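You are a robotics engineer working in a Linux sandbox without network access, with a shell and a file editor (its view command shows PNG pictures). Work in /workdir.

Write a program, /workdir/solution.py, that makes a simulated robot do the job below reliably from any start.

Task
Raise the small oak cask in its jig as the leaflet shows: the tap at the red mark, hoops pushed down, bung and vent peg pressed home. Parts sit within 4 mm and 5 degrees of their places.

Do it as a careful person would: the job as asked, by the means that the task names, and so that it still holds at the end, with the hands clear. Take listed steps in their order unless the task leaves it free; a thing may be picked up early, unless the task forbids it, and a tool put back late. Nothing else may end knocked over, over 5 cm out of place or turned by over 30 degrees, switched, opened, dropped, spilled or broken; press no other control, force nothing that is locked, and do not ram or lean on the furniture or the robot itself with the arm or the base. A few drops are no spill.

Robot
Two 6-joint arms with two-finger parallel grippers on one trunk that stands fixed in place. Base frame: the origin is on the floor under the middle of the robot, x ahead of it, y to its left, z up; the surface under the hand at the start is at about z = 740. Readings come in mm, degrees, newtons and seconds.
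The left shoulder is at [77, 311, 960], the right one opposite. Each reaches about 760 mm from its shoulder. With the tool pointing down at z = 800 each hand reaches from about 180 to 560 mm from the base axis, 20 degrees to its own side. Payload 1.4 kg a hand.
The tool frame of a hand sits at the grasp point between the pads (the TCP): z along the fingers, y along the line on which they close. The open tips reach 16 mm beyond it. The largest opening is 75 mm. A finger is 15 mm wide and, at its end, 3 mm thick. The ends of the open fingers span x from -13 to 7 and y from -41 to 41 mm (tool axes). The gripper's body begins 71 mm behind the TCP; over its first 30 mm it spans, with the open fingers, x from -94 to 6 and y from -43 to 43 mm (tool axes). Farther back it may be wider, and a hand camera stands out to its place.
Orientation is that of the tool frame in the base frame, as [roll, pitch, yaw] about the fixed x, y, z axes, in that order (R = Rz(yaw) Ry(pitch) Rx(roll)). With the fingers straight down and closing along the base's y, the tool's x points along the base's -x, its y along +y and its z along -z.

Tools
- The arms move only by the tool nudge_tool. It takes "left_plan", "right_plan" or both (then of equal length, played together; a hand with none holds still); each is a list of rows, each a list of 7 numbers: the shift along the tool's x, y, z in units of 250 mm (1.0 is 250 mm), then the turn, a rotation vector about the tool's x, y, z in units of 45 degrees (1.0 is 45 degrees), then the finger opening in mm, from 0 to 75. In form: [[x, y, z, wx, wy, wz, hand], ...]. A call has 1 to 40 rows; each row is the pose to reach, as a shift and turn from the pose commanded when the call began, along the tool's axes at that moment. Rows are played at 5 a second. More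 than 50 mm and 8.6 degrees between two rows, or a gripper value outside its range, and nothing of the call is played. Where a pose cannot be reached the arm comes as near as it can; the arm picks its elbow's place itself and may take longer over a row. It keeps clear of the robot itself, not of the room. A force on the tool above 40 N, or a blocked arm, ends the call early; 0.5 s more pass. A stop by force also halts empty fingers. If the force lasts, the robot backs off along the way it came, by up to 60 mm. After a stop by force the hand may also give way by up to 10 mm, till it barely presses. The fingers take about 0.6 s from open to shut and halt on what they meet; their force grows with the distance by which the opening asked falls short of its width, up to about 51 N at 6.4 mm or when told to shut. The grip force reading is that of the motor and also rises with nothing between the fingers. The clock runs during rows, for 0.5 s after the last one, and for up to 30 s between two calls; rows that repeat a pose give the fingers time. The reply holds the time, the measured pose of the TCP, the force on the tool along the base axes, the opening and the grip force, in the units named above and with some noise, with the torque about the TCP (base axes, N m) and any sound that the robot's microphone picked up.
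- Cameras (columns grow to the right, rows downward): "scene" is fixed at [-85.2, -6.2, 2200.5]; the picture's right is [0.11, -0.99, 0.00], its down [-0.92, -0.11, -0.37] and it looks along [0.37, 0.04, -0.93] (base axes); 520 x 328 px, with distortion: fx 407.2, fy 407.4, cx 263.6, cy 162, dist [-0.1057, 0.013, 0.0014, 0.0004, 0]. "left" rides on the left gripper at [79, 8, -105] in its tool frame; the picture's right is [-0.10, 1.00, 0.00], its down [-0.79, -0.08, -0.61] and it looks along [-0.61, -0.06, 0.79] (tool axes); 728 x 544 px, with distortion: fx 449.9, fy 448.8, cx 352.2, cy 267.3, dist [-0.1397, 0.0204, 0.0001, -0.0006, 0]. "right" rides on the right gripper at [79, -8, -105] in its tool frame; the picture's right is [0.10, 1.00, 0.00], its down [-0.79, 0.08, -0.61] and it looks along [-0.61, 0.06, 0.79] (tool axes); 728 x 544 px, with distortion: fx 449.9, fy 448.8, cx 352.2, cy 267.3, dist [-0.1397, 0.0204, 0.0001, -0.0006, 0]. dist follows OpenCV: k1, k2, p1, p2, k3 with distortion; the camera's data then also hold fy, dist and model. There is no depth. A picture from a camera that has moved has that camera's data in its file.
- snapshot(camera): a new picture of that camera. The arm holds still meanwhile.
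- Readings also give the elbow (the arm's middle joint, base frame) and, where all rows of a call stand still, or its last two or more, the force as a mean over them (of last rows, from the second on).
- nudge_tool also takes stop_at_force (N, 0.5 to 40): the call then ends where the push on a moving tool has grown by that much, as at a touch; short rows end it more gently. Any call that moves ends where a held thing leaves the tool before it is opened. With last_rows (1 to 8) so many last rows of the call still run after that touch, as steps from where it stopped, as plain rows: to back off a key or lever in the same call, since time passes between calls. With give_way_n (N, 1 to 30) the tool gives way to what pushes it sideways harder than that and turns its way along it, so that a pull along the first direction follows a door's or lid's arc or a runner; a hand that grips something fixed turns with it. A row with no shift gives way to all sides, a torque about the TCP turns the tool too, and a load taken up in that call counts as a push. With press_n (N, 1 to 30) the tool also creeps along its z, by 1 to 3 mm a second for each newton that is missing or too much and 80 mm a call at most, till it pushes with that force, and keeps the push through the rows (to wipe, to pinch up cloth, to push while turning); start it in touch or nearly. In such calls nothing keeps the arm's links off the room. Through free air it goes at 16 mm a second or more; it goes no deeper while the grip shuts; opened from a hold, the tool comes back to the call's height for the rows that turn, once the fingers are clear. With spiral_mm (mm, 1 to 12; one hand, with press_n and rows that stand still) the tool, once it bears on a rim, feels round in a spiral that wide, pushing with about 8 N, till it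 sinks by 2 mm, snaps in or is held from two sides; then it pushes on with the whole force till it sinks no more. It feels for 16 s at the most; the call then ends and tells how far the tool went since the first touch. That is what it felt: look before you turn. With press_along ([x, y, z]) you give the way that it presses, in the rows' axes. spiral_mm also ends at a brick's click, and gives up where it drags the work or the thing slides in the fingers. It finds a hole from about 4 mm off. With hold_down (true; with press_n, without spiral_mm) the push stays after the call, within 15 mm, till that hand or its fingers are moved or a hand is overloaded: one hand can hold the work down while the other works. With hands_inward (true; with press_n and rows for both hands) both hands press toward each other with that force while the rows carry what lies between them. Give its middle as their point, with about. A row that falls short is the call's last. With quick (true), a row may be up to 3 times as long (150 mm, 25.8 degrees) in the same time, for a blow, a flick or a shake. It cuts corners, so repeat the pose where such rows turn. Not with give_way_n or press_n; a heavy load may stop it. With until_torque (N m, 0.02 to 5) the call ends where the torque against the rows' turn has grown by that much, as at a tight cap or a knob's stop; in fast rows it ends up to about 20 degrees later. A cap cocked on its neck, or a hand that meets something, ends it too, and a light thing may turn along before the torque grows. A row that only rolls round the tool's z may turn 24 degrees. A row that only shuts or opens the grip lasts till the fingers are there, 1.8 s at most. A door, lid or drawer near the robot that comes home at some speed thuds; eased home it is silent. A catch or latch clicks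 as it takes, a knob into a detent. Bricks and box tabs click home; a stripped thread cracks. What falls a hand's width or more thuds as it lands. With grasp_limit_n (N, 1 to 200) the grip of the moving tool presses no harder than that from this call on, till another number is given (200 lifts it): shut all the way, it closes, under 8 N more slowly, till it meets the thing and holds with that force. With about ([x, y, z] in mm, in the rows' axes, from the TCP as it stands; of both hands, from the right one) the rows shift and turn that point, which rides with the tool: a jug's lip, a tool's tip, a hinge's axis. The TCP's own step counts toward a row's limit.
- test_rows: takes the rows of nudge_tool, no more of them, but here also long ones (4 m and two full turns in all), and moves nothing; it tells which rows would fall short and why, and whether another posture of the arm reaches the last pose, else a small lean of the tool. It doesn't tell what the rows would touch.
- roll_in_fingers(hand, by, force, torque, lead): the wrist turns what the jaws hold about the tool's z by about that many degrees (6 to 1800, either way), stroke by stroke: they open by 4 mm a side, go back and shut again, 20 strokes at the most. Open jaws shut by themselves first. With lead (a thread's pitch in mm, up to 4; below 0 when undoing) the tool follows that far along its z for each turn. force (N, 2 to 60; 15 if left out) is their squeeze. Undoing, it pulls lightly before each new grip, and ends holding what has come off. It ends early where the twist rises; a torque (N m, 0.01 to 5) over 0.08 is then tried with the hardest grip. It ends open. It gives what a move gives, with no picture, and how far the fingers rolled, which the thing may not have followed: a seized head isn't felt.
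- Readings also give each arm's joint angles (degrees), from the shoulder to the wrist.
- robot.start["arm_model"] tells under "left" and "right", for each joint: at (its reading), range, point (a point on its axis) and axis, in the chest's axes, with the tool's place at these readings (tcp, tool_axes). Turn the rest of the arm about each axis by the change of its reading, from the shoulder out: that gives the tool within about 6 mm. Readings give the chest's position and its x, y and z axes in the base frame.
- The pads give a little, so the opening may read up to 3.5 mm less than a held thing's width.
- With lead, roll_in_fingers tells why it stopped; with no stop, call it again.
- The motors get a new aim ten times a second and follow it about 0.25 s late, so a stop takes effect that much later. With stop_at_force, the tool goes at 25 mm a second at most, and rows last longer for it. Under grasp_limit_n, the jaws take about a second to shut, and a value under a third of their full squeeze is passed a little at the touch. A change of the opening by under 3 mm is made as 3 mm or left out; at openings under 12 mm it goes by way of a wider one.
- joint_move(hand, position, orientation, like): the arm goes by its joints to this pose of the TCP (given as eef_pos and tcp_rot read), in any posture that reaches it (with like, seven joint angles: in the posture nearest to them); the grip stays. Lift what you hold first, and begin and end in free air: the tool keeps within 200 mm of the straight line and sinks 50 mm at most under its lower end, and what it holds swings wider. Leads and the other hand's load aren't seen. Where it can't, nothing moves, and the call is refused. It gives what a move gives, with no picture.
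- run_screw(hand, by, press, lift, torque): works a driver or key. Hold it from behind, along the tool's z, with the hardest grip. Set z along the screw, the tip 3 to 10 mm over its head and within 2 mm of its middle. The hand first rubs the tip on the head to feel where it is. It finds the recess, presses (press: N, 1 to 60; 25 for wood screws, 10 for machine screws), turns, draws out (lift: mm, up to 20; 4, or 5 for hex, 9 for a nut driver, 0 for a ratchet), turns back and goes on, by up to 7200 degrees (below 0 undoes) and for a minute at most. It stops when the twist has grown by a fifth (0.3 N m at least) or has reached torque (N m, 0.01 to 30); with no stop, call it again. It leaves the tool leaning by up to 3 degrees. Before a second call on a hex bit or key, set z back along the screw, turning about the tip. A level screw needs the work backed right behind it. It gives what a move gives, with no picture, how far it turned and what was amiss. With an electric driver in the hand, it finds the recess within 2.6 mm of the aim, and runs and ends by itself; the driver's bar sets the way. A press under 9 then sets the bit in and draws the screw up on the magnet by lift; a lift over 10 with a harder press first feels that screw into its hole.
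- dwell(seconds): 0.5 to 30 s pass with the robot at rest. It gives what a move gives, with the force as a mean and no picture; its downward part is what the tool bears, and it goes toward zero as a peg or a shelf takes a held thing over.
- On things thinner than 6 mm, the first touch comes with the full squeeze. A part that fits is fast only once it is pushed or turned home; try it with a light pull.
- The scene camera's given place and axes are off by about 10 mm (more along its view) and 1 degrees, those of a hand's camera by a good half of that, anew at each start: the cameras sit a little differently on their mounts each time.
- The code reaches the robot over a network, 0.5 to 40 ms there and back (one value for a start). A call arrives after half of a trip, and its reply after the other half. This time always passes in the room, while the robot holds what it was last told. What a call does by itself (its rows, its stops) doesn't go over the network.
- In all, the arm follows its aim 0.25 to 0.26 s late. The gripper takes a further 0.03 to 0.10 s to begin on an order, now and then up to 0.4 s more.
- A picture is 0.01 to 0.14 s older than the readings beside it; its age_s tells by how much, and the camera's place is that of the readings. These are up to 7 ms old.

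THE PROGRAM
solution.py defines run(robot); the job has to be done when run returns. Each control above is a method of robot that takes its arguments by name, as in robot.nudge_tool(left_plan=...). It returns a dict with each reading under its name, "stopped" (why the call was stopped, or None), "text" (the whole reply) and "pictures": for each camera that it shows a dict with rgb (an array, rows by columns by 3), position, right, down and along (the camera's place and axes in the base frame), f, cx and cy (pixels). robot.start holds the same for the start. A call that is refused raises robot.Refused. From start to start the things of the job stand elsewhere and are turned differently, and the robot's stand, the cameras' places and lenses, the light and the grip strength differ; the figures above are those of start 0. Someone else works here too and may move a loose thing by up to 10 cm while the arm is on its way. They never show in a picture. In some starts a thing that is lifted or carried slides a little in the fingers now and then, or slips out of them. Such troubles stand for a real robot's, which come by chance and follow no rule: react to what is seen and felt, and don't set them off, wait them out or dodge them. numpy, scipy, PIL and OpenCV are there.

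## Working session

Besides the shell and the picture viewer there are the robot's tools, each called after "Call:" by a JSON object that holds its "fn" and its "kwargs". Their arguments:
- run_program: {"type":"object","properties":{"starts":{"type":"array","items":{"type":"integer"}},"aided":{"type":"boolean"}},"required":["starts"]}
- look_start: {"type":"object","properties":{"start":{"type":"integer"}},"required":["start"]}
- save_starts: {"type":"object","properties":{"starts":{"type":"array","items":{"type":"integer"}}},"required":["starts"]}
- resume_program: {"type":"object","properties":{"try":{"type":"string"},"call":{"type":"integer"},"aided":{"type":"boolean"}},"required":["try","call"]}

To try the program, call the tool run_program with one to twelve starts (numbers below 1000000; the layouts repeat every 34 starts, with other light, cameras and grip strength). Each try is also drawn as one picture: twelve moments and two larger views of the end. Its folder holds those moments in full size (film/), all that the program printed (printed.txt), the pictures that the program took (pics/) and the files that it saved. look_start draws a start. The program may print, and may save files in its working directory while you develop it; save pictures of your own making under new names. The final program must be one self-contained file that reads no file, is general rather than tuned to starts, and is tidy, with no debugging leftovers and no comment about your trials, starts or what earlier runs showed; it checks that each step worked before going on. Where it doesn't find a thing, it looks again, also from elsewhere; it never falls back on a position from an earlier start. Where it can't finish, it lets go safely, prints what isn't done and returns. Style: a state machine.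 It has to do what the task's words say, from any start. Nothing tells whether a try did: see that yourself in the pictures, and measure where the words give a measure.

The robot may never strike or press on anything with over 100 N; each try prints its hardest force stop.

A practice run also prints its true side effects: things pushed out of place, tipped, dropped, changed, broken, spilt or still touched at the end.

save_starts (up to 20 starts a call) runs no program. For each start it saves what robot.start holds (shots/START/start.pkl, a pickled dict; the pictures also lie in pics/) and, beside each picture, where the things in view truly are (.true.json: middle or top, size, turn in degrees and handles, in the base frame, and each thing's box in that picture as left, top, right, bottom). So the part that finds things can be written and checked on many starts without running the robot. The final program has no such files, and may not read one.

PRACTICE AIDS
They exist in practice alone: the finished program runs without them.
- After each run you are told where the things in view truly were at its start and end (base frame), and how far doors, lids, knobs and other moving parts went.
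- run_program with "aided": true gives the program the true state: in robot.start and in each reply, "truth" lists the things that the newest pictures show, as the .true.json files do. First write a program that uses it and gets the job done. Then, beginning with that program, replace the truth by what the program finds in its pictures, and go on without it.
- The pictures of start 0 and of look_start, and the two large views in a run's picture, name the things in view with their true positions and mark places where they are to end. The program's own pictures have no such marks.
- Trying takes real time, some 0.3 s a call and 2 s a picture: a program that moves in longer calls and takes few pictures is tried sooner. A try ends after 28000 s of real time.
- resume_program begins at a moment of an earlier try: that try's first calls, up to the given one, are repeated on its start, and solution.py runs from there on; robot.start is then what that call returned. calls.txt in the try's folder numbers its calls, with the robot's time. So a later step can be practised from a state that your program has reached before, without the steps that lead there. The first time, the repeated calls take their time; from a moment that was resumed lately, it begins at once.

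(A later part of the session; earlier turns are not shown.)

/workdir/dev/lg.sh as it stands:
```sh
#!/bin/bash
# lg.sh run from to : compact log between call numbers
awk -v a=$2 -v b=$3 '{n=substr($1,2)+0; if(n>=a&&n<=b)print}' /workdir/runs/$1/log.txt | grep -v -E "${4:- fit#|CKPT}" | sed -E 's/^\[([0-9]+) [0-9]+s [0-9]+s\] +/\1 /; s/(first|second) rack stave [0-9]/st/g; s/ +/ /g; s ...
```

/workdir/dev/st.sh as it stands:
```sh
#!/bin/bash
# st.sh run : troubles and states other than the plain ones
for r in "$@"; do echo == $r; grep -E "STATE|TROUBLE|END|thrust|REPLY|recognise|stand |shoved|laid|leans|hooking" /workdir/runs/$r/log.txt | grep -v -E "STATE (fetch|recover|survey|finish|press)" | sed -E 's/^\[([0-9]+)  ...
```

```bash
cd /workdir/dev; ls ../runs | tail -6; ./st.sh 048_start34 048_start41 048_start47 048_start55
```

```text
047_start0
047_start5
048_start34
048_start41
048_start47
048_start55
== 048_start34
89 STATE arrange
413 REPLY nudge_tool stopped in row 23 (left hand): the held thing left the tool; the commanded pose is now the measured one []
413 TROUBLE place 1 Trouble('the st has slipped out of the fingers')
415 STATE search
428 stand first rack [349.4 -109.9] -72.47
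428 recognise True 3 36 [606.7 -21.8 752.4] tilt 94.60 z [1. 0.2 -0.1] x [0.1 0.1 1.] ('oak stave', ([-4., 3., 4.]), -79.0, 94)
434 recognise True 5 17 [605.2 -20.9 757.6] tilt 94.57 z [1. 0.2 -0.1] x [0. 0.2 1.] ('oak stave', ([-2., 2., -2.]), -79.0, 94)
472 STATE arrange
481 shoved to [650.2 -20.9 757.6] ('oak stave', ([-28., 11., -4.]), -59.0, 95)
481 STATE search
494 recognise True 3 36 [636.7 -23.1 750.2] tilt 93.88 z [0.9 0.3 -0.1] x [0. 0.1 1.] ('oak stave', ([-6., 1., 5.]), -70.0, 95)
501 recognise True 5 17 [635.1 -24.4 754.3] tilt 94.72 z [0.9 0.3 -0.1] x [0.1 0.1 1.] ('oak stave', ([-4., 2., 1.]), -70.0, 95)
502 STATE arrange
518 laid down [450. -300. 755.3] ('oak stave', ([-6., 7., -7.]), -70.0, 90)
519 STATE hand_over
572 STATE inspect
575 leans [0. 3.6 1. 3. 0.6 2.4 1.4 0. 0. 0.8] 3302021000 clarity [3. 2. 2. 4. 5. -0. 4. 5. 3. 2.]
578 leans [4. 3.8 1. 2.6 0.4 2.6 0. 0.6 0.8 0.] 3302021000 clarity [3. 4. 4. 6. 6. 5. -0. 4. 3. -0.]
601 hooking slot 1.8 [-8. -15. 0.] [3. 2. 0.]
669 REPLY nudge_tool stopped in row 4 (right hand): the held thing left the tool; the commanded pose is now the measured one []
669 TROUBLE place 1 Trouble('the head has slipped out of the fingers')
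671 STATE search
684 recognise True 3 8 [610.2 -73.8 750.6] tilt 0.94 z [-0. 0. 1.] x [1. -0. 0.] ('cask head', ([-5., 4., -1.]), -88.0, 0)
690 recognise True 5 3 [609.2 -73.6 750.4] tilt 0.52 z [-0. 0. 1.] x [1. -0. 0.] ('cask head', ([-4., 4., -0.]), -88.0, 0)
762 thrust -15.00 (([-1.2, -0.7, 164.9]), ([-0.1, 0.2]), 40.2) False [0.4 -0.5 1.]
763 REPLY nudge_tool None ['heard: snap']
763 thrust -24.00 (([-2.3, -0.8, 161.5]), ([0.3, 0.6]), 40.3) True [0.2 0.3 1.]
801 REPLY nudge_tool None ['heard: snap']
801 thrust -15.00 (([-1. , -1.2, 177.]), ([0. , 0.3]), 20.1) True [-1. 0.6 0.1]
808 END []
== 048_start41
90 STATE arrange
150 REPLY nudge_tool stopped in row 7 (left hand): the held thing left the tool; the commanded pose is now the measured one []
150 TROUBLE fetch 1 Trouble('the st has slipped out of the fingers')
152 STATE search
165 stand second rack [354.6 -209.5] -110.45
165 recognise True 3 36 [378.5 -107. 821.9] tilt 2.39 z [-0. 0. 1.] x [-0.9 0.3 -0.] ('tap stave', ([2., 10., -2.]), -110.0, 2)
203 TROUBLE fetch 1 Trouble('the st is not where it was')
203 STATE search
216 stand second rack [352.4 -208.5] -113.34
216 recognise True 3 36 [330.8 -255. 821.2] tilt 1.52 z [-0. 0. 1.] x [-0.9 0.4 -0.] ('oak stave', ([1., 8., -0.]), -113.0, 1)
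497 STATE inspect
500 leans [0. 0. 4. 7.2 1.2 4.6 3.2 0.2 1. 2.8] 0---022003 clarity [2. 0. 0. -0. 1. 0. 4. 5. 4. 5.]
504 leans [0.4 1.6 0. 0. 0.8 2.6 2.8 1. 1.4 0.] 0---022003 clarity [3. 0. -0. 0. 3. 5. 5. 4. 4. 0.]
610 STATE inspect
613 leans [2.8 0.2 0.4 0. 4.2 7. 0.4 0. 0.2 0.2] 3005320000 clarity [8. 6. 3. 0. 4. 0. 4. 4. 4. 6.]
616 leans [3. 0.6 0.6 0. 3.6 2.4 0.6 0.6 0.2 0.] 3005320000 clarity [5. 5. 4. 0. 5. 5. 4. 5. 4. 0.]
619 leans [2.8 0.2 1. 6.4 0. 0. 5.4 0.4 0. 0.2] 3005320000 clarity [6. 4. 4. 4. -0. 0. 0. 2. 4. 6.]
623 TROUBLE fetch 1 Trouble('the copper hoop is not where it was')
623 STATE search
636 recognise True 3 8 [671.8 -386.6 748.2] tilt 0.56 z [-0. 0. 1.] x [1. -0. 0.] ('copper hoop', ([-4., 7., -0.]), -66.0, 0)
642 recognise True 5 1 [671. -386.9 750.3] tilt 0.14 z [-0. 0. 1.] x [1. -0. 0.] ('copper hoop', ([-3., 7., -2.]), -66.0, 0)
665 hooking slot 3.8 [16. -16. 0.] [-4. 1. 0.]
681 TROUBLE place 2 Trouble('the copper hoop has not gone over the staves')
682 STATE inspect
686 leans [4.8 0. 1. 4.8 3. 1.8 0.8 0.2 0.2 0.2] 5204220000 clarity [6. 5. 1. 0. 4. 2. 4. 5. 7. 6.]
689 leans [6.2 0. 0.8 3.6 2.8 0. 0.4 0. 0. 0.] 5204220000 clarity [4. 5. 5. 5. 5. 0. 3. 4. 2. 2.]
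702 hooking slot 9.8 [-12. 1. 0.] [2. -4. 0.]
778 REPLY nudge_tool stopped in row 8 (right hand): the held thing left the tool; the commanded pose is now the measured one []
778 TROUBLE fetch 1 Trouble('the head has slipped out of the fingers')
780 STATE search
793 recognise True 3 8 [603.2 -124. 751.2] tilt 0.97 z [-0. -0. 1.] x [1. -0. 0.] ('cask head', ([-4., 7., -1.]), -88.0, 0)
868 thrust -15.00 (([0.4, -0. , 165.6]), ([-0.1, -0.1]), 39.9) False [0.5 1.7 2.8]
869 REPLY nudge_tool None ['heard: snap']
869 thrust -24.00 (([0. , -1.9, 161.]), ([0.4, 0.3]), 39.9) True [-1. -0.4 -0.9]
930 TROUBLE press 1 Trouble('the peg has left its hole under the push')
1026 TROUBLE place 2 Trouble('the peg has not found its hole')
1117 TROUBLE press 3 Trouble('the peg has left its hole under the push')
1125 REPLY nudge_tool None ["right hand out of reach, approached as far as the arm can: row 4 (row 4: the arm would meet the robot's body; short by 5.0 mm and 1.0 degrees
1125 laid down [330. 0. 758.2] None
1125 STATE search
1127 REPLY nudge_tool None ["right hand out of reach, approached as far as the arm can: row 1 (row 1: the arm would meet the robot's body; short by 5.0 mm and 1.0 degrees
1127 TROUBLE search 4 Trouble('the right arm was kept from its pose')
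1128 STATE search
1141 stand tray [495.6 -426.1] -23.47
1141 recognise False 3 16 [517.6 -435.7 765.4] tilt 0.03 z [-0. 0. 1.] x [0.9 -0.4 0.] None
1163 stand tray [495.7 -425.8] -23.43
1163 recognise True 9 16 [472.7 -800.4 756.4] tilt 91.90 z [-0.3 1. -0.] x [-0. 0. 1.] None
1169 recognise True 11 7 [477.9 -778.9 757.4] tilt 97.81 z [-1. -0. -0.1] x [-0.1 -0. 1.] None
1170 STATE arrange
1170 TROUBLE arrange 6 Trouble('the fingertips cannot get at the peg')
1171 STATE search
1186 recognise True 3 16 [474.7 -984.7 765.8] tilt 70.10 z [-0.9 0.1 0.3] x [0.3 0. 0.9] None
1193 recognise True 5 7 [485.7 -967.5 775.4] tilt 91.07 z [-1. -0. -0.] x [-0. 0. 1.] None
1194 STATE arrange
1194 TROUBLE arrange 8 Trouble('the fingertips cannot get at the peg')
1194 STATE give_up
1197 END ['peg']
== 048_start47
87 STATE arrange
382 STATE inspect
385 leans [2.2 0. 0. 0. 2.6 4.8 0.4 3.2 0.2 0.] 2---240200 clarity [4. 0. -0. -0. 5. 6. 4. 4. 5. 4.]
495 STATE inspect
498 leans [3.2 0. 0.8 4.4 0.8 7.4 0.4 0. 0. 0.2] 4003010000 clarity [4. -0. 2. 1. 4. 1. 4. 5. 6. 5.]
502 leans [3.8 0.8 0.4 3.6 0.6 1.8 0. 0.2 0.4 0.8] 4003010000 clarity [4. 4. 4. 5. 5. 5. -0. 5. 2. 5.]
526 hooking slot 3.8 [7. -8. 0.] [-4. 0. 0.]
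537 TROUBLE place 1 Trouble('the copper hoop has not gone over the staves')
538 STATE inspect
542 leans [4.4 0.6 0. 0.2 0.6 0. 0. 0.2 0.4 0.4] 4000000000 clarity [4. 4. 4. 4. 5. 6. -0. 4. 5. 5.]
544 leans [4.4 0.6 0. 0.2 0.4 0. 0. 0.2 0.4 0.6] 4000000000 clarity [4. 4. 4. 4. 5. 6. -0. 4. 5. 5.]
547 leans [0. 0. 0. 0. 0.8 0.6 0.6 0.6 0. 0.] 4000000000 clarity [-0. -0. -0. -0. 4. 5. 6. 3. 4. 4.]
558 hooking slot 9.8 [-13. 2. 0.] [1. 0. 0.]
573 TROUBLE place 2 Trouble('the copper hoop has not gone over the staves')
573 STATE inspect
577 leans [3.8 0.4 0. 0.2 0.4 0.2 0. 0.8 0.2 0.6] 4010000000 clarity [4. 4. 4. 4. 5. 6. -0. 4. 5. 5.]
579 leans [3.8 0.4 0. 0.2 0.4 0.2 0. 0.2 0. 0.4] 4010000000 clarity [5. 4. 4. 4. 5. 6. -0. 4. 4. 5.]
582 leans [0. 0. 0. 0. 0.8 0.6 0.6 0.6 0. 0.] 4010000000 clarity [-0. -0. -0. -0. 4. 5. 5. 3. 4. -0.]
593 hooking slot 0.8 [-12. -6. 0.] [1. 1. 0.]
608 TROUBLE place 3 Trouble('the copper hoop has not gone over the staves')
615 laid down [600. -330. 748.] ('copper hoop', ([8., 5., 0.]), -161.0, 0)
615 STATE search
628 recognise True 3 8 [604.1 -330. 747.7] tilt 1.21 z [-0. 0. 1.] x [1. -0. 0.] ('copper hoop', ([4., 5., 0.]), -161.0, 0)
634 recognise True 5 1 [603.2 -329.5 749.6] tilt 0.42 z [-0. 0. 1.] x [1. -0. 0.] ('copper hoop', ([5., 5., -2.]), -161.0, 0)
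659 hooking slot 0.8 [-12. -6. 0.] [1. 1. 0.]
688 REPLY nudge_tool None ['right hand out of reach, approached as far as the arm can: row 10 (row 10: the arm would meet the other arm; short by 8.0 mm and 4.0 degrees)'
688 TROUBLE place 1 Trouble('the right arm was kept from its pose')
694 REPLY nudge_tool None ['left hand out of reach, approached as far as the arm can: row 1 (row 1: the arm would meet the other arm; short by 13.0 mm and 3.0 degrees)']
695 REPLY nudge_tool None ['left hand out of reach, approached as far as the arm can: row 1 (row 1: the arm would meet the other arm; short by 17.0 mm and 3.0 degrees)']
700 REPLY nudge_tool None ['left hand out of reach, approached as far as the arm can: row 1 (row 1: the arm would meet the other arm; short by 14.0 mm and 4.0 degrees)']
700 TROUBLE place 2 Trouble('the left arm was kept from its pose')
701 REPLY nudge_tool None ['left hand out of reach, approached as far as the arm can: row 1 (row 1: the arm would meet the other arm; short by 5.0 mm and 2.0 degrees)']
701 TROUBLE place 3 Trouble('the left arm was kept from its pose')
707 laid down [510. 420. 750.] ('iron hoop', ([13., 1., 0.]), -87.0, 0)
707 STATE search
720 recognise True 3 8 [516. 420.7 750.7] tilt 0.34 z [0. -0. 1.] x [1. -0. -0.] ('iron hoop', ([7., 0., -1.]), -87.0, 0)
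726 recognise True 5 1 [518.7 421.8 752.3] tilt 0.36 z [-0. -0. 1.] x [1. -0. 0.] ('iron hoop', ([4., -1., -2.]), -87.0, 0)
839 thrust -15.00 (([-0.5, -0.7, 165.]), ([-0.1, 0.1]), -39.9) False [-0.8 -1. 0.7]
840 REPLY nudge_tool None ['heard: snap']
840 thrust -24.00 (([-0.5, -1.1, 160.8]), ([0.1, 0.4]), -39.9) True [-1.2 -0.9 -0.8]
879 thrust -15.00 (([-0.7, -1.6, 180.4]), ([-0.1, 0.3]), -9.9) False [-2.4 -2.1 -1.5]
880 REPLY nudge_tool None ['heard: snap']
880 thrust -24.00 (([-2.5, -3.8, 175.3]), ([0.3, 0.8]), -10.0) True [1.2 1.2 0.]
887 END []
== 048_start55
87 STATE arrange
97 shoved to [680.8 159.4 750.6] ('cask bottom', ([20., -6., 0.]), -102.0, 0)
97 STATE search
111 recognise True 3 24 [693.7 169.7 750.9] tilt 0.94 z [-0. 0. 1.] x [0.3 1. 0.] ('cask bottom', ([7., 0., 0.]), -107.0, 0)
117 recognise True 5 11 [689.5 171.9 751.6] tilt 0.44 z [-0. 0. 1.] x [0.3 1. 0.] ('cask bottom', ([11., -2., -1.]), -107.0, 0)
118 STATE arrange
487 STATE inspect
490 leans [3.6 3. 5.8 0. 0. 2.4 3.6 4.8 2.2 3.6] 4---034523 clarity [4. -0. 0. 0. 0. 5. 4. 4. 4. 4.]
493 leans [4.2 7.6 0. 0. 0. 2.2 0. 1.6 2.8 0.] 4---034523 clarity [2. 0. 0. -0. 5. 5. 1. -0. 6. -0.]
497 TROUBLE fetch 1 Trouble('the st is not where it was')
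497 STATE search
511 stand second rack [398.1 -128.7] -111.11
511 recognise True 3 36 [404.1 -170.2 748.6] tilt 89.83 z [0.4 0.9 0.] x [-0. 0. 1.] ('oak stave', ([-10., -7., 72.]), -111.0, 2)
516 recognise True 5 17 [403.8 -170.4 748.4] tilt 89.69 z [0.4 0.9 0.] x [-0. 0. 1.] ('oak stave', ([-10., -7., 73.]), -111.0, 2)
615 TROUBLE place 2 Trouble('the st has not gone into the groove')
638 STATE inspect
641 leans [3.2 0. 2. 0. 3.6 3. 0.4 1.8 0. 0.4] 4--4330100 clarity [4. 0. -0. 0. 5. 5. 5. 4. 5. 4.]
644 leans [4. 1.8 0.2 3.8 3.6 0. 0. 0. 0.6 0.4] 4--4330100 clarity [4. 1. 1. 3. 5. -0. -0. 0. 6. 5.]
677 STATE arrange
686 shoved to [388.4 -128.1 748.4] ('oak stave', ([-18., -93., 73.]), -112.0, 2)
686 STATE search
699 recognise True 3 36 [386.7 -127.4 747.7] tilt 88.66 z [0.4 0.9 0.] x [-0. -0. 1.] ('oak stave', ([-21., -95., 73.]), -112.0, 2)
705 recognise True 5 1 [385.5 -126.9 747.3] tilt 89.29 z [0.4 0.9 0.] x [-0. -0. 1.] ('oak stave', ([-77., -14., 77.]), -128.0, 10)
706 STATE arrange
715 shoved to [400.9 -169.1 747.3] ('oak stave', ([-86., 15., 74.]), -130.0, 2)
715 STATE search
728 recognise False 3 36 [385.5 -126.9 747.3] tilt 89.29 z [0.4 0.9 0.] x [-0. -0. 1.] ('oak stave', ([-72., -35., 74.]), -130.0, 2)
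750 recognise False 9 36 [385.5 -126.9 747.3] tilt 89.29 z [0.4 0.9 0.] x [-0. -0. 1.] ('oak stave', ([-72., -35., 74.]), -130.0, 2)
808 recognise False 27 36 [385.5 -126.9 747.3] tilt 89.29 z [0.4 0.9 0.] x [-0. -0. 1.] ('oak stave', ([-72., -35., 74.]), -130.0, 2)
808 TROUBLE search 3 Trouble('the st cannot be found')
808 STATE search
821 recognise False 3 36 [385.5 -126.9 747.3] tilt 89.29 z [0.4 0.9 0.] x [-0. -0. 1.] ('oak stave', ([-72., -35., 74.]), -130.0, 2)
843 recognise False 9 36 [385.5 -126.9 747.3] tilt 89.29 z [0.4 0.9 0.] x [-0. -0. 1.] ('oak stave', ([-72., -35., 74.]), -130.0, 2)
901 recognise False 27 36 [385.5 -126.9 747.3] tilt 89.29 z [0.4 0.9 0.] x [-0. -0. 1.] ('oak stave', ([-72., -35., 74.]), -130.0, 2)
901 TROUBLE search 4 Trouble('the st cannot be found')
901 STATE search
914 recognise False 3 36 [385.5 -126.9 747.3] tilt 89.29 z [0.4 0.9 0.] x [-0. -0. 1.] ('oak stave', ([-72., -35., 74.]), -130.0, 2)
936 recognise False 9 36 [385.5 -126.9 747.3] tilt 89.29 z [0.4 0.9 0.] x [-0. -0. 1.] ('oak stave', ([-72., -35., 74.]), -130.0, 2)
994 recognise False 27 36 [385.5 -126.9 747.3] tilt 89.29 z [0.4 0.9 0.] x [-0. -0. 1.] ('oak stave', ([-72., -35., 74.]), -130.0, 2)
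994 TROUBLE search 5 Trouble('the st cannot be found')
994 STATE search
1007 recognise False 3 36 [385.5 -126.9 747.3] tilt 89.29 z [0.4 0.9 0.] x [-0. -0. 1.] ('oak stave', ([-72., -35., 74.]), -130.0, 2)
1029 recognise False 9 36 [385.5 -126.9 747.3] tilt 89.29 z [0.4 0.9 0.] x [-0. -0. 1.] ('oak stave', ([-72., -35., 74.]), -130.0, 2)
1087 recognise True 27 36 [514.9 132. 766.7] tilt 104.13 z [0.6 -0.8 -0.2] x [-0.3 0.1 -1.] ('oak stave', ([-28., -32., 63.]), -53.0, 4)
1092 recognise False 29 17 [514.9 132. 766.7] tilt 104.13 z [0.6 -0.8 -0.2] x [-0.3 0.1 -1.] ('oak stave', ([-28., -32., 63.]), -53.0, 4)
1092 TROUBLE search 6 Trouble('the st cannot be found')
1092 STATE search
1105 recognise False 3 36 [385.5 -126.9 747.3] tilt 89.29 z [0.4 0.9 0.] x [-0. -0. 1.] ('oak stave', ([-72., -35., 74.]), -130.0, 2)
1127 recognise False 9 36 [385.5 -126.9 747.3] tilt 89.29 z [0.4 0.9 0.] x [-0. -0. 1.] ('oak stave', ([-72., -35., 74.]), -130.0, 2)
1185 recognise False 27 36 [385.5 -126.9 747.3] tilt 89.29 z [0.4 0.9 0.] x [-0. -0. 1.] ('oak stave', ([-72., -35., 74.]), -130.0, 2)
1185 TROUBLE search 7 Trouble('the st cannot be found')
1185 STATE give_up
1187 END ['st', 'copper hoop', 'second iron hoop', 'head', 'bung', 'peg']
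```

```bash
cd /workdir/dev; ./lg.sh 048_start41 793 945
```

```text
793 recognise True 3 8 [603.2 -124. 751.2] tilt 0.97 z [-0. -0. 1.] x [1. -0. 0.] ('cask head', array([-4., 7., -1.]), -88.0, 0)
794 DONE head None ('cask head', array([-4., 7., -1.]), -88.0, 0) 1000000011
794 STATE fetch head right pinch lean 40 from None slot None
797 locate head 0.85/0.74/44
800 locate head 0.67/0.74/51
801 reached head right lean 40 skew 0 err [-0.1 -0.5 -0.2]
802 shut 35.30
804 picked head right w 35.30 q [18.7 52.2 67.5 22. 0.3 -0.1]
806 watch from [-120.9 170.3 99.3]
810 locate head 0.68/0.70/107 [2.2 -3. 191.1] [1.2 -0.2] 20.00
812 steer [-0.3 -0.9 -1.3]
816 locate head 0.71/0.69/105 [-1.4 -0.4 176.7] [-0.3 0.3] 20.80
817 steer [-1. -1.9 -4.7]
818 bear [-0. -0. -0.2] -> [5.9 3.2 165.5] [-3.7 -3.4] 19.90 w 35.30
819 bear [-0.6 -0.3 -0.2] -> [-1.9 -1.7 162.8] [-3.3 -3.1] 19.90 w 35.30
820 bear [-0.6 -0.2 -0.8] -> [-2.9 -1.2 162.3] [-0.6 -0.7] 20.20 w 35.30
821 bear [-0. -0. -1.5] -> [-1.4 0.9 160.4] [-0.2 -0.4] 20.10 w 35.30
821 work_in -4.64
822 bear [0. -0. -3.] -> [-2.4 0.8 154.5] [0.1 0.4] 20.10 w 35.30
823 bear [0. -0. -0.5] -> [-1.5 1.3 153.9] [-0.1 -0.2] 20.10 w 35.30
823 work_in -11.09
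831 locate head 0.96/0.81/69 [-0.5 -0.7 152.5] [-0.4 -0.2] -0.00
832 DONE head jig ('cask head', array([-3., 7., 0.]), -69.0, 0) 1000000000
832 STATE fetch bung right pinch lean 45 from None slot None
835 locate bung 0.94/0.82/41
838 locate bung 0.94/0.57/40
839 reached bung right lean 45 skew 0 err [0.6 0.4 0.6]
840 shut 24.70
842 picked bung right w 24.70 q [-11.7 22.7 117.3 -5.1 9.1 8.]
844 watch from [-120.6 170. 91.3]
848 locate bung 0.77/0.66/80 [-1.7 -3.2 203.9] [1.5 1.4] 40.00
850 steer [-2. 0.7 -2.4]
854 locate bung 0.90/0.72/84 [-2.7 0.6 184.8] [0. 0.3] 39.90
857 steer [0.3 -0. -3.1]
861 locate bung 0.82/0.69/71 [0.7 0.6 174.7] [-0.3 -0.3] 39.90
864 steer [-0.2 1.1 -0.1]
865 bear [-0. -0. -0.8] -> [-0.3 -0.2 170.3] [-0.1 -0.] 39.80 w 28.80
866 bear [-0. -0. -4.] -> [-0.9 -1. 169.] [0.3 0.3] 40.10 w 28.80
866 STATE press
867 shut 28.60
868 thrust -15.00 (array([0.4, -0. , 165.6]), array([-0.1, -0.1]), 39.9) False [0.5 1.7 2.8]
869 REPLY nudge_tool None ['heard: snap']
869 thrust -24.00 (array([0. , -1.9, 161.]), array([0.4, 0.3]), 39.9) True [-1. -0.4 -0.9]
874 DONE bung jig ('rubber bung', array([-3., 6., 0.]), -51.0, 1) 1100000000
874 STATE fetch peg right pinch lean 45 from None slot None
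877 locate peg 0.69/0.77/18
881 locate peg 0.71/0.76/19
883 reached peg right lean 45 skew 0 err [-0.6 -0.3 0.3]
884 shut 12.50
886 picked peg right w 12.50 q [-15.6 29.8 104.6 2.7 -0.1 -1.5]
887 watch from [-120.3 169.9 76.5]
891 locate peg 0.70/0.65/72 [-0.1 0.3 213.] [-1.6 1.3] 30.30
893 steer [-0.9 -0.5 -0.6]
897 locate peg 0.73/0.57/72 [4.7 2.5 201.8] [-3.7 -2.9] 29.90
900 steer [1.1 -0.3 -3.5]
904 locate peg 0.60/0.64/72 [2. 1. 190.8] [-1.9 -2.1] 29.70
907 steer [-1.8 -0.7 -4.6]
908 bear [-0. -0. -0.8] -> [-1. -0.7 186.5] [0.3 0.3] 29.90 w 12.50
911 bear [-0. -0. -4.] -> [-1.6 -0.9 185.3] [0.7 0.5] 30.20 w 12.50
912 steer [0.1 -0.2 -1.4]
913 steer [-3.1 -0.6 -5.9]
913 work_in 7.09
917 locate peg 0.50/0.45/60 [-1.7 -2.3 183.9] [0.7 1.8] 29.90
920 steer [-1.8 2. -2.9]
924 locate peg 0.56/0.63/58 [-7.1 -7.2 185.5] [2.5 3.1] 30.20
927 steer [-1.1 0.1 -1.]
928 bear [-0. -0. -0.8] -> [-3.1 -2.5 183.9] [0.6 0.6] 29.90 w 12.50
929 bear [-0. -0. -4.] -> [-6. -8.9 169.6] [2.4 2.4] 29.70 w 12.50
929 STATE press
930 shut 12.50
930 TROUBLE press 1 Trouble('the peg has left its hole under the push')
930 STATE recover
932 watch from [-120.3 169.8 76.6]
936 locate peg 0.74/0.57/62 [5. -2.1 221.1] [-1.3 1.1] 29.80
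938 steer [-0.6 -0. 1.]
942 locate peg 0.63/0.30/67 [-0.1 -0.1 201.2] [2.1 1.5] 30.10
945 steer [3.5 -0.8 4.4]
```

View /workdir/runs/048_start41/film.png

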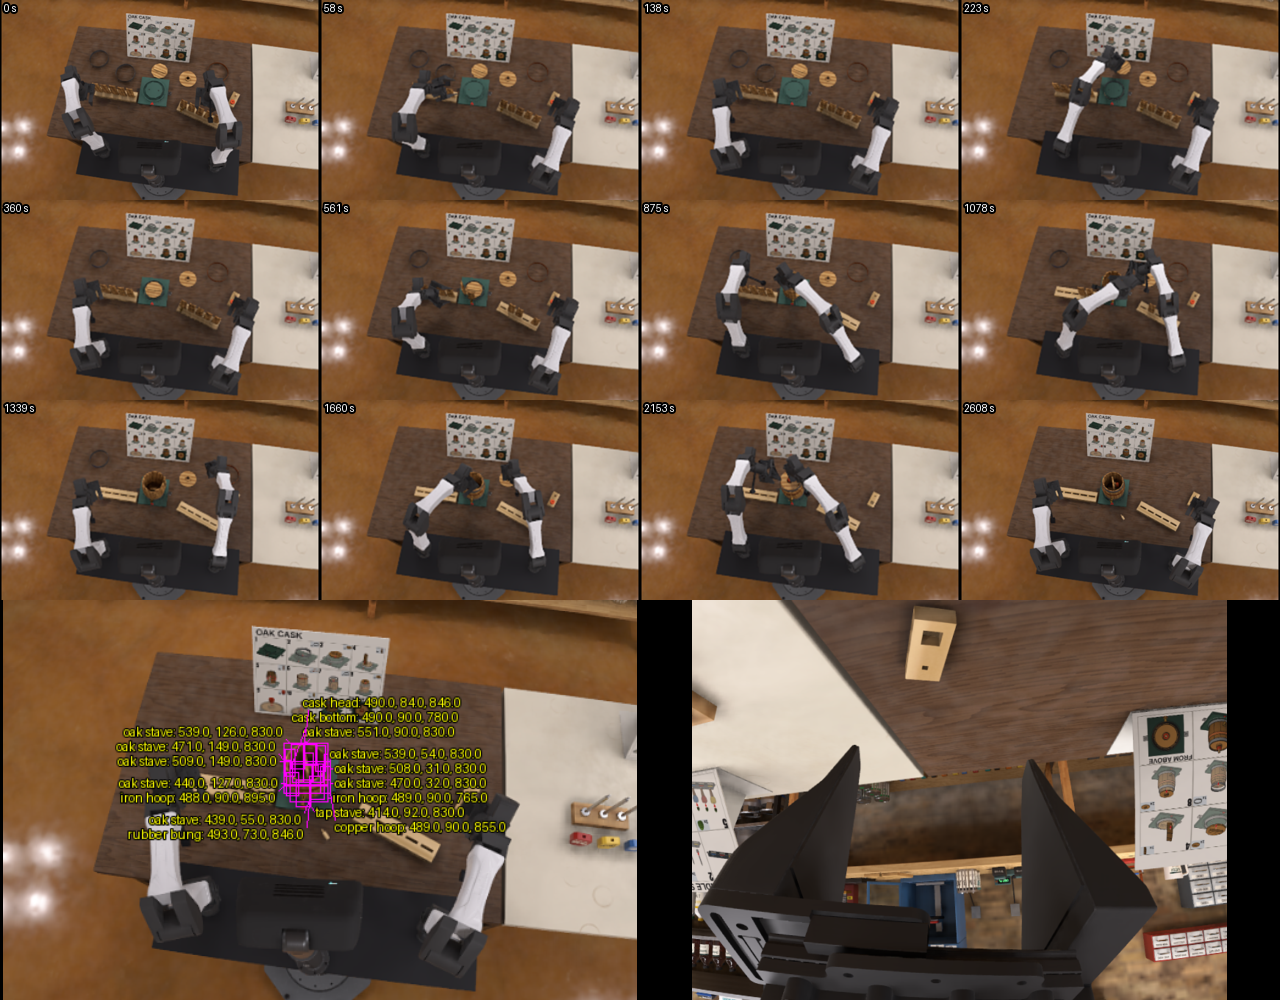

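```bash
cd /workdir/dev; cat src/36_parts.py; for r in 047_start5 048_start34 048_start47; do echo == $r; n=$(grep -n "STATE fetch bung" ../runs/$r/log.txt | tail -1 | sed -E 's/^[0-9]+:\[([0-9]+).*/\1/'); ./lg.sh $r $n 2000 " fit#|CKPT|reached|watch|picked|DONE" 110; done
```

```text
def stave_shape(tap):
    """A stave in the cask's frame: it stands on z = 0 with its round face toward +x."""
    shape, half = Shape(4.5), np.radians(17.85)

    def section(z, outer):
        a = np.linspace(-half, half, 7)
        return np.r_[np.c_[outer * np.cos(a), outer * np.sin(a), np.full(7, z)],
                     [(52.8, side * 52.8 * np.tan(half), z) for side in (1, -1)]]

    for run in STAVE_RUNS:
        for lower, upper in zip(run, run[1:]):
            shape.block(np.r_[section(*lower), section(*upper)], "oak")
    angles = np.linspace(-half, half, 5)
    for pair in zip(angles, angles[1:]):
        shape.block([(r * np.cos(a), r * np.sin(a), z) for a in pair for r, z in STAVE_RIM], "oak")
    for box in TAP if tap else ():
        shape.box(*box, "brass", False)
    return shape


STAVE_RUNS = [[(0, 62.4), (20.5, 62.4)], [(20.5, 64), (42, 68.1), (62, 70.1), (91.8, 70.1)],
              [(91.8, 67.6), (107, 67.2), (130, 65)], [(130, 62.5), (142, 62.3)]]
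STAVE_RIM = [(62.3, 142), (62, 146), (60.6, 150), (57, 150), (56.5, 142)]
TAP = [(66, 97, -7.5, 7.5, 34, 50), (83, 93, -4.5, 4.5, 27, 36), (84, 92, -15, 15, 50, 59)]
STAVE, TAP_STAVE = stave_shape(False), stave_shape(True)
FOOT = np.array([57.6, 0.0, 0.0])
JIG = (Shape().box(-95, 90, -90, 90, 0, 14, "jig").tube(68.3, 75.3, 13, 22, "jig")
       .prism(ring(55.4, 0, 10, 18), 13, 28, "jig").prism([(-93.7, -12.3), (-93.7, 12.3), (-76.5, 0)], 14.7, 15, "mark"))
IRON = Shape().tube(62.7, 64.85, 0, 20, "iron")
COPPER = Shape().tube(67.8, 69.3, 0, 16, "copper")
BOTTOM = Shape().prism(ring(55.3, 0, 10), 0, 8.3, "lid").box(-40, 40, -8, 8, 1, 22, "lid")
HEAD = Shape(6.0).tube(10.3, 55.7, 0, 8, "lid").tube(10.3, 18.8, 1, 21, "lid")
BUNG = Shape(3.0).tube(4.1, 14.6, 13, 28, "rubber").tube(4.1, 10, 0, 13.5, "rubber")
PEG = Shape(2.5).tube(0, 6, 13, 36.5, "pine").tube(0, 4, 0, 13.5, "pine")
RACK = Shape().box(-135.5, 135.5, -27, 37.1, 0, 26.2, "pine")
TRAY = Shape(5.0).box(-50, 50, -22, 22, 0, 19.4, "pine")
SOCKETS = [shift(52 * k, 1, 6) @ turn(2, -90) @ turn(1, 1.0) @ shift(-61, 0, 0) for k in range(-2, 3)]
TRAY_SEATS = {"bung": shift(-25.5, 0, 7), "peg": shift(24, 0, 7)}
WEIGHTS = {STAVE: 0.45, TAP_STAVE: 0.6, IRON: 1.2, COPPER: 0.85, BOTTOM: 0.55, HEAD: 0.55, BUNG: 0.1, PEG: 0.0}


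def resting(shape, roll, pitch):
    """The pose of a shape that is rolled about its z, tipped over, and laid on the plane z = 0."""
    turned = turn(1, -pitch) @ turn(2, roll) @ shift(*-shape.middle)
    return shift(0, 0, -apply(turned, shape.corners)[:, 2].min()) @ turned


FALLEN = {STAVE: [(0, 90), (180, 90), (108, 90), (-108, 90)], TAP_STAVE: [(0, 90), (180, 110), (85, 90), (-85, 90)],
          BUNG: [(0, 0), (0, 90)], PEG: [(0, 0), (0, 90)]}
== 047_start5
860 STATE fetch bung right pinch lean 40 from None slot None
864 locate bung True
867 locate bung True
869 shut 24.70
878 locate bung True [-4.1 0.7 206.6] [-1.1 1.2] 70.20
880 steer [0.1 2.2 0.1]
884 locate bung True [-2. 1. 186.6] [-0.5 -0.5] 69.90
887 steer [0.4 -0.2 2.8]
891 locate bung True [-0.1 1.3 181.] [-0.3 -0.4] 70.00
894 steer [-1.2 1.3 -4.4]
895 bear [-0. -0. -0.8] -> [0.1 -0.8 170.7] [0.1 0.1] 69.90 w 28.90
896 bear [-0. -0. -4.] -> [-0.8 -0.9 169.6] [0.2 0.2] 70.10 w 28.90
896 STATE press
897 shut 28.90
898 thrust -15.00 (array([-0.7, -0.2, 164.6]), array([-0.1, -0.2]), 70.2) False [0.9 1.4 0.2]
899 REPLY nudge_tool None ['heard: snap']
899 thrust -24.00 (array([-1.4, 0.4, 161.9]), array([0. , 0.1]), 70.3) True [-1. -0.2 1.7]
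904 STATE fetch peg right pinch lean 45 from None slot None
907 locate peg True
911 locate peg True
915 shut 12.50
923 locate peg True [4.4 4.4 219.6] [-1. -0.6] -10.20
925 steer [-0.2 0.5 -3.]
929 locate peg True [-0.8 0.9 198.7] [-0.1 -0.2] -10.20
930 steer [-0.4 0.4 -1.]
934 locate peg True [0.1 0.2 193.8] [-0.3 -0.2] -10.00
936 steer [-0.7 0. -0.1]
937 bear [-0. -0. -0.8] -> [-0.6 -0.9 188.5] [0.1 -0.2] -10.10 w 12.50
940 bear [-0. -0. -4.] -> [-2. -1. 183.3] [0.3 0.6] -10.00 w 12.50
940 STATE press
941 shut 12.50
942 thrust -15.00 (array([1. , -1.6, 180.4]), array([-0.3, 0.]), -10.2) False [1.4 0.7 3.]
943 REPLY nudge_tool None ['heard: snap']
943 thrust -24.00 (array([0.5, -2.1, 176.6]), array([-0. , 0.2]), -10.1) True [0. 0.7 2.4]
948 STATE finish
950 END []
== 048_start34
728 STATE fetch bung right pinch lean 40 from None slot None
731 locate bung 0.92/0.62/40
734 locate bung 0.92/0.60/40
736 shut 24.00
743 locate bung 0.72/0.59/68 [0.7 1.9 205.4] [0.4 -1.7] 39.70
744 steer [-0.5 -0.7 -1.7]
748 locate bung 0.79/0.71/68 [-1.2 -1.3 185.9] [1. 1.8] 39.90
751 steer [-0.6 -0.8 -2.3]
755 locate bung 0.82/0.79/71 [-0.2 -1.2 176.9] [-0.3 0.8] 40.00
757 steer [0.3 -0.2 0.7]
758 bear [-0. -0. -0.8] -> [-0.3 -1.9 171.6] [0.1 0.5] 39.90 w 28.80
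760 bear [-0. -0. -4.] -> [-2.4 -1.6 168.7] [0.3 0.4] 40.20 w 28.80
760 STATE press
761 shut 28.50
762 thrust -15.00 (array([-1.2, -0.7, 164.9]), array([-0.1, 0.2]), 40.2) False [0.4 -0.5 1.]
763 REPLY nudge_tool None ['heard: snap']
763 thrust -24.00 (array([-2.3, -0.8, 161.5]), array([0.3, 0.6]), 40.3) True [0.2 0.3 1.]
768 STATE fetch peg right pinch lean 45 from None slot None
771 locate peg 0.58/0.72/18
774 locate peg 0.65/0.68/20
777 shut 12.20
784 locate peg 0.81/0.67/72 [3.4 5.4 219.1] [-1.4 -1.4] 19.80
785 steer [0.3 -0.3 1.6]
789 locate peg 0.78/0.66/68 [-0. -0.8 203.9] [0.4 0.3] 20.10
790 steer [0. -0.5 -0.9]
794 locate peg 0.74/0.63/67 [1.4 -0.5 193.6] [-0.5 -0.3] 20.00
796 steer [0.3 -0.3 -0.4]
797 bear [-0. -0. -0.8] -> [-0.3 0.3 186.6] [0. 0.1] 19.90 w 12.50
799 bear [-0. -0. -4.] -> [-1.8 -0.8 183.6] [0.2 0.4] 20.20 w 12.50
799 STATE press
800 shut 12.50
801 REPLY nudge_tool None ['heard: snap']
801 thrust -15.00 (array([-1. , -1.2, 177.]), array([0. , 0.3]), 20.1) True [-1. 0.6 0.1]
806 STATE finish
808 END []
== 048_start47
803 STATE fetch bung right pinch lean 40 from None slot None
806 locate bung 0.93/0.83/40
809 locate bung 0.91/0.83/26
812 shut 23.90
820 locate bung 0.74/0.57/61 [1.4 2.3 206.] [-0.9 -0.5] -40.20
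822 steer [-1. 0.1 -2.3]
826 locate bung 0.83/0.69/68 [-2.8 2.4 184.4] [0.5 -0.1] -40.20
828 steer [0.4 -0.3 -0.6]
832 locate bung 0.78/0.69/69 [0.3 0.4 178.7] [-1.3 -1.] -40.20
835 steer [0.1 0.1 2.9]
836 bear [-0. -0. -0.8] -> [-0.1 -1.3 171.3] [0.1 0.4] -39.90 w 28.50
837 bear [-0. -0. -4.] -> [-1.2 -1.2 167.8] [0.5 0.4] -40.00 w 28.50
837 STATE press
838 shut 28.50
839 thrust -15.00 (array([-0.5, -0.7, 165.]), array([-0.1, 0.1]), -39.9) False [-0.8 -1. 0.7]
840 REPLY nudge_tool None ['heard: snap']
840 thrust -24.00 (array([-0.5, -1.1, 160.8]), array([0.1, 0.4]), -39.9) True [-1.2 -0.9 -0.8]
845 STATE fetch peg right pinch lean 40 from None slot None
848 locate peg 0.71/0.70/17
851 locate peg 0.69/0.74/18
853 shut 12.40
860 locate peg 0.67/0.65/64 [4.8 5.2 216.8] [-3.1 -2.7] -10.10
861 steer [-0.4 1.4 -1.1]
865 locate peg 0.72/0.37/72 [-1.9 1.7 199.9] [-0.3 -0.1] -9.90
868 steer [0.2 2.3 6.3]
872 locate peg 0.71/0.25/67 [1.3 1.7 200.5] [-1.2 -1.] -9.90
875 steer [0. -0.4 -2.6]
876 bear [-0. -0. -0.8] -> [0.1 -0.9 185.8] [0.1 0.4] -10.10 w 12.40
877 bear [-0. -0. -4.] -> [-1. -1.5 184.4] [0.2 0.4] -10.00 w 12.40
877 STATE press
878 shut 12.40
879 thrust -15.00 (array([-0.7, -1.6, 180.4]), array([-0.1, 0.3]), -9.9) False [-2.4 -2.1 -1.5]
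880 REPLY nudge_tool None ['heard: snap']
880 thrust -24.00 (array([-2.5, -3.8, 175.3]), array([0.3, 0.8]), -10.0) True [1.2 1.2 0.]
885 STATE finish
887 END []
```

```bash
cd /workdir/dev; cat src/50_arm.py
```

```text
# ---------------------------------------------------------------- motion

class NoWay(Trouble):
    """No free path was found."""


@lru_cache(60)
def hand_spheres(width):
    """Rows of x, y, z and radius that cover the gripper and its camera in the tool frame."""
    rows = []
    for z, count in ((15, 3), (10, 4), (4, 5), (-3, 5), (-10, 6), (-19, 6), (-31, 5), (-45, 5), (-58, 6)):
        thick, back = [np.interp(-z, -line[:, 2], line[:, k]) for line, k in ((FINGER_FRONT, 1), (FINGER_BACK, 0))]
        radius = max(thick, 2.6) / 2
        rows += [(x, side * (width / 2 + radius), z, radius)
                 for x in np.linspace(7 - radius, back + radius, count) for side in (1, -1)]
    rows += [(x, y, -75, 16) for x in np.linspace(-83, -5, 5) for y in (-32, -11, 11, 32)]
    rows += [(-76, 0, -95, 26), (-44, 0, -108, 38), (-44, 0, -140, 38), (-85, 0, -166, 42), (82, 0, -109, 27)]
    return np.array(rows + [(x, 0, -113, 15) for x in (0, 18, 36, 54)], float)


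def fence(x0, x1, y0, y1, z0, z1):
    return Body("fence", Shape().box(x0, x1, y0, y1, z0, z1, "unknown", False), np.eye(4))


class Arm:
    """One arm: its state, its paths through the room, and their execution against the joints' friction."""

    LEVER = np.array([8.0, 8.0, 6.0, 4.5, 3.5, 2.0])
    STIFFNESS = np.array([80.0, 80.0, 80.0, 10.0, 10.0, 10.0])
    FOLDED = np.array([-25.0, 112.0, 55.0, 0.0, 0.0])
    FRICTION = np.array([0.32, 1.05, 0.55, 0.56, 0.55, 0.43])

    def __init__(self, cell, hand):
        self.cell, self.hand = cell, hand
        self.kinematics = Kinematics(cell.robot.start, hand)
        self.calibration = Calibration(self.kinematics, hand)
        self.local = np.eye(4)
        self.held, self.grip = None, None
        self.read(cell.robot.start)
        self.command, self.opening = self.q.copy(), 75.0
        self.sag = np.array([0.0, -0.15, -0.15, 0.0, 0.0, 0.0])
        self.in_step, self.free, self.push = True, True, np.zeros(3)

    # state

    def read(self, reply):
        R = Rotation.from_euler("xyz", reply[self.hand + "_tcp_rot"], degrees=True).as_matrix()
        self.q = self.kinematics.solve(pose(R, reply[self.hand + "_eef_pos"]))[0]
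        self.width = reply[self.hand + "_width"]
        self.force = np.array(reply[self.hand + "_wrist_force"], float)
        self.carry()

    def carry(self):
        if self.held:
            self.held.pose = self.tool() @ self.grip

    def tool(self, q=None):
        return self.local @ self.calibration.tool(self.q if q is None else q)

    def solve(self, T):
        return self.calibration.solve(inv(self.local) @ T)

    @contextmanager
    def unbiased(self):
        """Sets aside the correction that holds only near the present posture."""
        kept, self.local = self.local, np.eye(4)
        try:
            yield
        finally:
            self.local = kept

    def take(self, body):
        self.held, self.grip = body, None if body is None else inv(self.tool()) @ body.pose

    def bodies(self):
        """The hand and the limbs as things that can hide others from a camera."""
        joints = self.kinematics.forward(self.q)[1]
        limbs, corners = Shape(), 38 * np.array([(1, 1, 0), (1, -1, 0), (-1, 0, 1), (-1, 0, -1)])
        for a, b in zip(joints[1:4], joints[2:5]):
            limbs.block(np.r_[a + corners, b + corners], "unknown", False)
        return [Body("hand", hand_shape(round(self.width, 1)), self.tool()), Body("arm", limbs, np.eye(4))]

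    # clearance

    def spheres(self, q, width=None):
        """Centres and radii of spheres that cover the hand and the arm from the elbow on."""
        rows = hand_spheres(round(max(self.width, self.opening) if width is None else width, 1))
        joints = self.kinematics.forward(q)[1]
        share = np.linspace(0, 1, 7)[:, None]
        fore = joints[..., 2:3, :] + share * (joints[..., 3:4, :] - joints[..., 2:3, :])
        upper = joints[..., 1:2, :] + share[4:6] * (joints[..., 2:3, :] - joints[..., 1:2, :])
        points = np.concatenate([apply(self.tool(q), rows[:, :3]), joints[..., 4:5, :], fore, upper], -2)
        return points, np.r_[rows[:, 3], 42, np.full(9, 46.0)]

    def laden(self, q, width=None):
        """The same spheres, and more for the held thing."""
        points, radii = self.spheres(q, width)
        if not self.held:
            return points, radii
        skin = self.held.shape.skin()
        return np.concatenate([points, apply(self.tool(q) @ self.grip, skin)], -2), np.r_[radii, np.ones(len(skin))]

    def gaps(self, q, width=None, skip=(), loaded=True):
        """Least distance of the arm and its load from everything else, for each posture."""
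        spheres, other = (self.laden if loaded else self.spheres)(q, width), self.cell.other(self)
        gap = self.cell.gaps(*spheres, (self.held, *skip))
        return gap if other in skip else np.minimum(gap, apart(spheres, other.spheres(other.q)) - 25)

    # paths

    def steps(self, a, b, size=12.0):
        count = int((np.abs(b - a) * self.LEVER).sum() / 1.5 / size) + 1
        return a + (b - a) * np.arange(1, count + 1)[:, None] / count

    def climb(self, q, spare, rng):
        """Postures that lead step by step from q up into open space and back toward the shoulder."""
        home, chain, gap = np.r_[q[0], self.FOLDED], [], self.gaps(q[None])[0]
        for _ in range(24):
            trials = q + unit(rng.normal(size=(48, 6)) * [1, 1, 1, 1, 0.6, 0.4]) * np.clip(1.5 * gap, 10, 45) / self.LEVER
            gaps, (points, radii) = self.gaps(trials), self.laden(trials)
            low = (points[..., 2] - radii).min(-1)
            merit = np.minimum(gaps, 30) + 0.6 * np.minimum(low, 950) - 0.3 * norm((trials - home) * self.LEVER)
            best = np.argmax(merit + 10 * np.minimum(spare(trials, gaps), 1))
            q, gap = trials[best], gaps[best]
            chain.append(q)
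            if low[best] > 950 and gap > 30:
                break
        return chain + [home]

    def route(self, goal, margin):
        """Corner postures of a free way to the goal, from a lazily checked road map; None if none is found."""
        ends = np.array([self.q, goal])
        end_gaps, end_points = self.gaps(ends), self.tool(ends)[:, :3, 3]
        least_room = min(3, self.kinematics.room(ends).min() - 0.1)

        def spare(q, gaps):
            away = norm(self.tool(q)[:, None, :3, 3] - end_points)
            need = np.minimum(margin, (end_gaps + max(margin / 90, 0.12) * away - 2).min(1))
            return np.minimum(gaps - need, 5 * (self.kinematics.room(q) - least_room))

        def free(a, b):
            q = self.steps(a, b)
            return all((spare(part, self.gaps(part)) >= 0).all() for part in (q[::5], q))

        if free(*ends):
            return [goal]
        rng, nodes, checked = np.random.default_rng(0), ends, {}
        for _ in range(3):
            nodes = np.concatenate([nodes, *(self.climb(end, spare, rng) for end in ends)])
            cost = norm((nodes[:, None] - nodes) * self.LEVER) ** 1.1 + 25
            for (i, j), good in checked.items():
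                cost[i, j] = cost[j, i] = cost[i, j] * good
            for _ in range(120):
                before, chain = dijkstra(cost, indices=1, return_predecessors=True)[1], [0]
                while chain[-1] != 1 and before[0] >= 0:
                    chain.append(before[chain[-1]])
                for i, j in zip(chain, chain[1:]):
                    if (i, j) not in checked:
                        checked[i, j] = free(nodes[i], nodes[j])
                    if not checked[i, j]:
                        cost[i, j] = cost[j, i] = 0
                        break
                else:
                    if before[0] < 0:
                        break
                    return list(nodes[chain[1:]])
        return None

    def travel(self, goal, opening=None):
        """Goes to a posture round all that is known, slower where it passes close."""
        fine, last = [], self.q
        if opening is not None:
            self.opening = opening
        corners = next(filter(None, (self.route(goal, margin) for margin in (32, 18, 7))), None)
        if corners is None:
            raise NoWay(f"no free way for the {self.hand} arm")
        for corner in corners:
            part = self.steps(last, corner, 4.0)
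            stride = np.clip(ndimage.minimum_filter1d(self.gaps(part), 9) / 4.5, 2, 9)
            mark = np.floor(np.cumsum(1 / stride))
            fine += list(part[:-1][np.diff(mark) > 0]) + [corner]
            last = corner
        self.play(np.array(fine))

    def straight(self, stations, step=8.0):
        """Postures along the straight ways of the tool through one pose or several."""
        poses = [self.tool()]
        for T in np.reshape(stations, (-1, 4, 4)):
            way = untwist(inv(poses[-1]) @ T)
            poses += list(between(poses[-1], T, int(max(norm(way[:3]), 3 * norm(way[3:])) / step) + 1))
        q = self.solve(np.array(poses[1:]))[0]
        if self.kinematics.room(q).min() < min(0.5, self.kinematics.room(self.q) - 0.5) or q[:, 2].min() < min(6, self.q[2] - 1):
            raise Trouble(f"the {self.hand} arm cannot follow a straight way")
        return q

    def slide(self, T, step=8.0):
        self.play(self.straight(T, step))

    # execution

    def send(self, commands, opening=None):
        """Plays commanded postures as rows."""
        if opening is not None:
            self.opening = float(np.clip(opening, 0, 75))
        limits = self.kinematics.limits + [0.3, -0.3]
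        queue, last = [], self.command
        for q in np.clip(commands, limits[:, 0], limits[:, 1]):
            for count in itertools.count(1):
                part = np.linspace(last, q, count + 1)
                tools = self.kinematics.tool(part)
                ways = untwist(inv(tools[:-1]) @ tools[1:])
                if norm(ways[:, :3]).max() < 44 and norm(ways[:, 3:]).max() < 7.5 and np.abs(q - last).max() < 20 * count:
                    break
            queue += list(part[1:])
            last = q
        for first in range(0, len(queue), 40):
            part = np.array(queue[first:first + 40])
            ways = untwist(inv(self.kinematics.tool(self.command)) @ self.kinematics.tool(part)) / np.repeat([250, 45], 3)
            self.nudge(np.c_[ways, np.full(len(part), self.opening)].tolist(), part[-1])

    def nudge(self, rows, end, **options):
        """Plays rows that end at a commanded posture, and raises what went wrong in them."""
        reply = self.cell.note(self.cell.robot.nudge_tool(**{self.hand + "_plan": rows}, **options))
        self.command, stopped = end, reply["stopped"]
        if stopped:
            self.command, self.in_step = self.q.copy(), False
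        elif "out of reach" in reply["text"]:
            self.in_step, resting = False, self.q + self.lead(self.q)
            if self.free and norm((resting - end) * self.LEVER) > 18:
                self.command, stopped = resting, "kept from its pose"
        if self.held and (self.width < 0.8 or "left the tool" in (stopped or "")):
            body, self.held = self.held, None
            raise Trouble(f"the {body.name} has slipped out of the fingers")
        if stopped and not (options and "left the tool" in stopped):
            raise Trouble(f"the {self.hand} arm was {stopped}")

    def deflection(self, force, point, q):
        """How far the joints' commands must lead for a point (tool frame) to push with a force (N)."""
        tool, joints, axes = self.kinematics.forward(q)
        return np.degrees(np.cross(axes, apply(tool, [point]) - joints) @ force / 1000 / self.STIFFNESS)

    def lead(self, q):
        """How far the commands must lie beyond postures for the arm to rest there with its load."""
        if not self.held:
            return self.sag
        return self.sag + self.deflection(WEIGHTS[self.held.shape] * UP, apply(self.grip, self.held.shape.middle), q)

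    def play(self, postures):
        """Moves through postures, leading each joint by as much as its friction holds it back."""
        change = np.diff(np.r_[[self.q], postures], axis=0)
        aims = postures + self.lead(postures)
        commands = aims + 0.85 * self.FRICTION * np.clip(change / 0.1, -1, 1)
        self.free, self.push = True, np.zeros(3)
        self.send([*commands, commands[-1], aims[-1]])

    def ease(self, stations, step=4.0, force=None, point=(0, 0, 0), fade=8, tremor=1.8):
        """Goes straight through poses with a tremor that frees the joints of their friction and then dies away.

        With a force (N), a point given in the tool frame pushes on what it meets. Coming through free air, the
        push begins at the end of the way; otherwise the push that is there passes over into the new one.
        """
        postures, wanted = self.straight(stations, step), np.zeros(3) if force is None else force
        rows = 2 + int(norm(wanted - self.push) / 2)
        if self.free:
            share, present = np.r_[np.zeros(len(postures)), np.arange(1, rows + 1)[:rows * (force is not None)] / rows], 0
        else:
            share, present = np.linspace(0, 1, max(rows, len(postures)) + 1)[1:], self.command - self.lead(self.q) - self.q
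        share = np.r_[share, np.ones(fade + 1)][:, None]
        postures = postures[np.minimum(np.arange(len(share)), len(postures) - 1)]
        aims = postures + self.lead(postures) + share * self.deflection(wanted, point, postures[-1]) + (1 - share) * present
        sizes = np.r_[np.full(len(aims) - fade - 1, tremor), np.linspace(tremor, 0.6, fade), 0]
        self.free, self.push = force is None, wanted
        self.send(aims + (sizes * (-1) ** np.arange(len(sizes)))[:, None] * self.FRICTION * [1, 1, -1, 1, 1, 1])

    def thrust(self, T, force, point):
        """Builds up a hard push at a pose and takes it back in the same call. The robot may end it early as blocked."""
        q, ramp = self.solve(T)[0], np.linspace(0.05, 1, 8)
        self.free, self.push = False, ramp[0] * force
        with suppress(Trouble):
            self.send(q + self.lead(q) + np.r_[ramp[1:], 1, 1, ramp[::-1], ramp[0]][:, None] * self.deflection(force, point, q))

    def settle(self, T, within=1.0, point=(0, 0, 0), tries=3):
        """Eases to T through free air until a point given in the tool frame is where T has it."""
        for attempt in range(tries):
            self.ease(T, tremor=2.4 if attempt else 2.0)
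            if self.in_step:
                self.sag = np.clip(self.sag + np.clip(self.command - self.q - self.lead(self.q), -0.6, 0.6) / 3, -1.2, 1.2)
            else:
                self.command, self.in_step = self.q + self.lead(self.q), True
            error = apply(self.tool(), point) - apply(T, point)
            if norm(error * [1, 1, 0.7]) < within:
                break
        return error

    def set_opening(self, opening):
        self.send([self.command] * 2, opening)

    def shut(self, width, opening=0.0, squeeze=200):
        """Closes the fingers in small steps on a thing of about that width."""
        steps = np.arange(max(width - 3, 12.2, opening + 3), self.opening - 3, 4.5)[::-1]
        self.opening = opening
        self.nudge([[0.0] * 6 + [float(each)] for each in (*steps, opening, opening)], self.command, grasp_limit_n=squeeze)


def apart(first, second):
    """Least distance between sets of spheres (many postures of the first) and one other set."""
    (a, ra), (b, rb) = first, second
    keep_a, keep_b = [(r > 12.5) | (np.arange(len(r)) % 6 == 0) for r in (ra, rb)]
    d = cdist(a[..., keep_a, :].reshape(-1, 3), b[keep_b]) - rb[keep_b]
    return (d.min(1).reshape(a.shape[:-2] + (-1,)) - ra[keep_a]).min(-1)
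```

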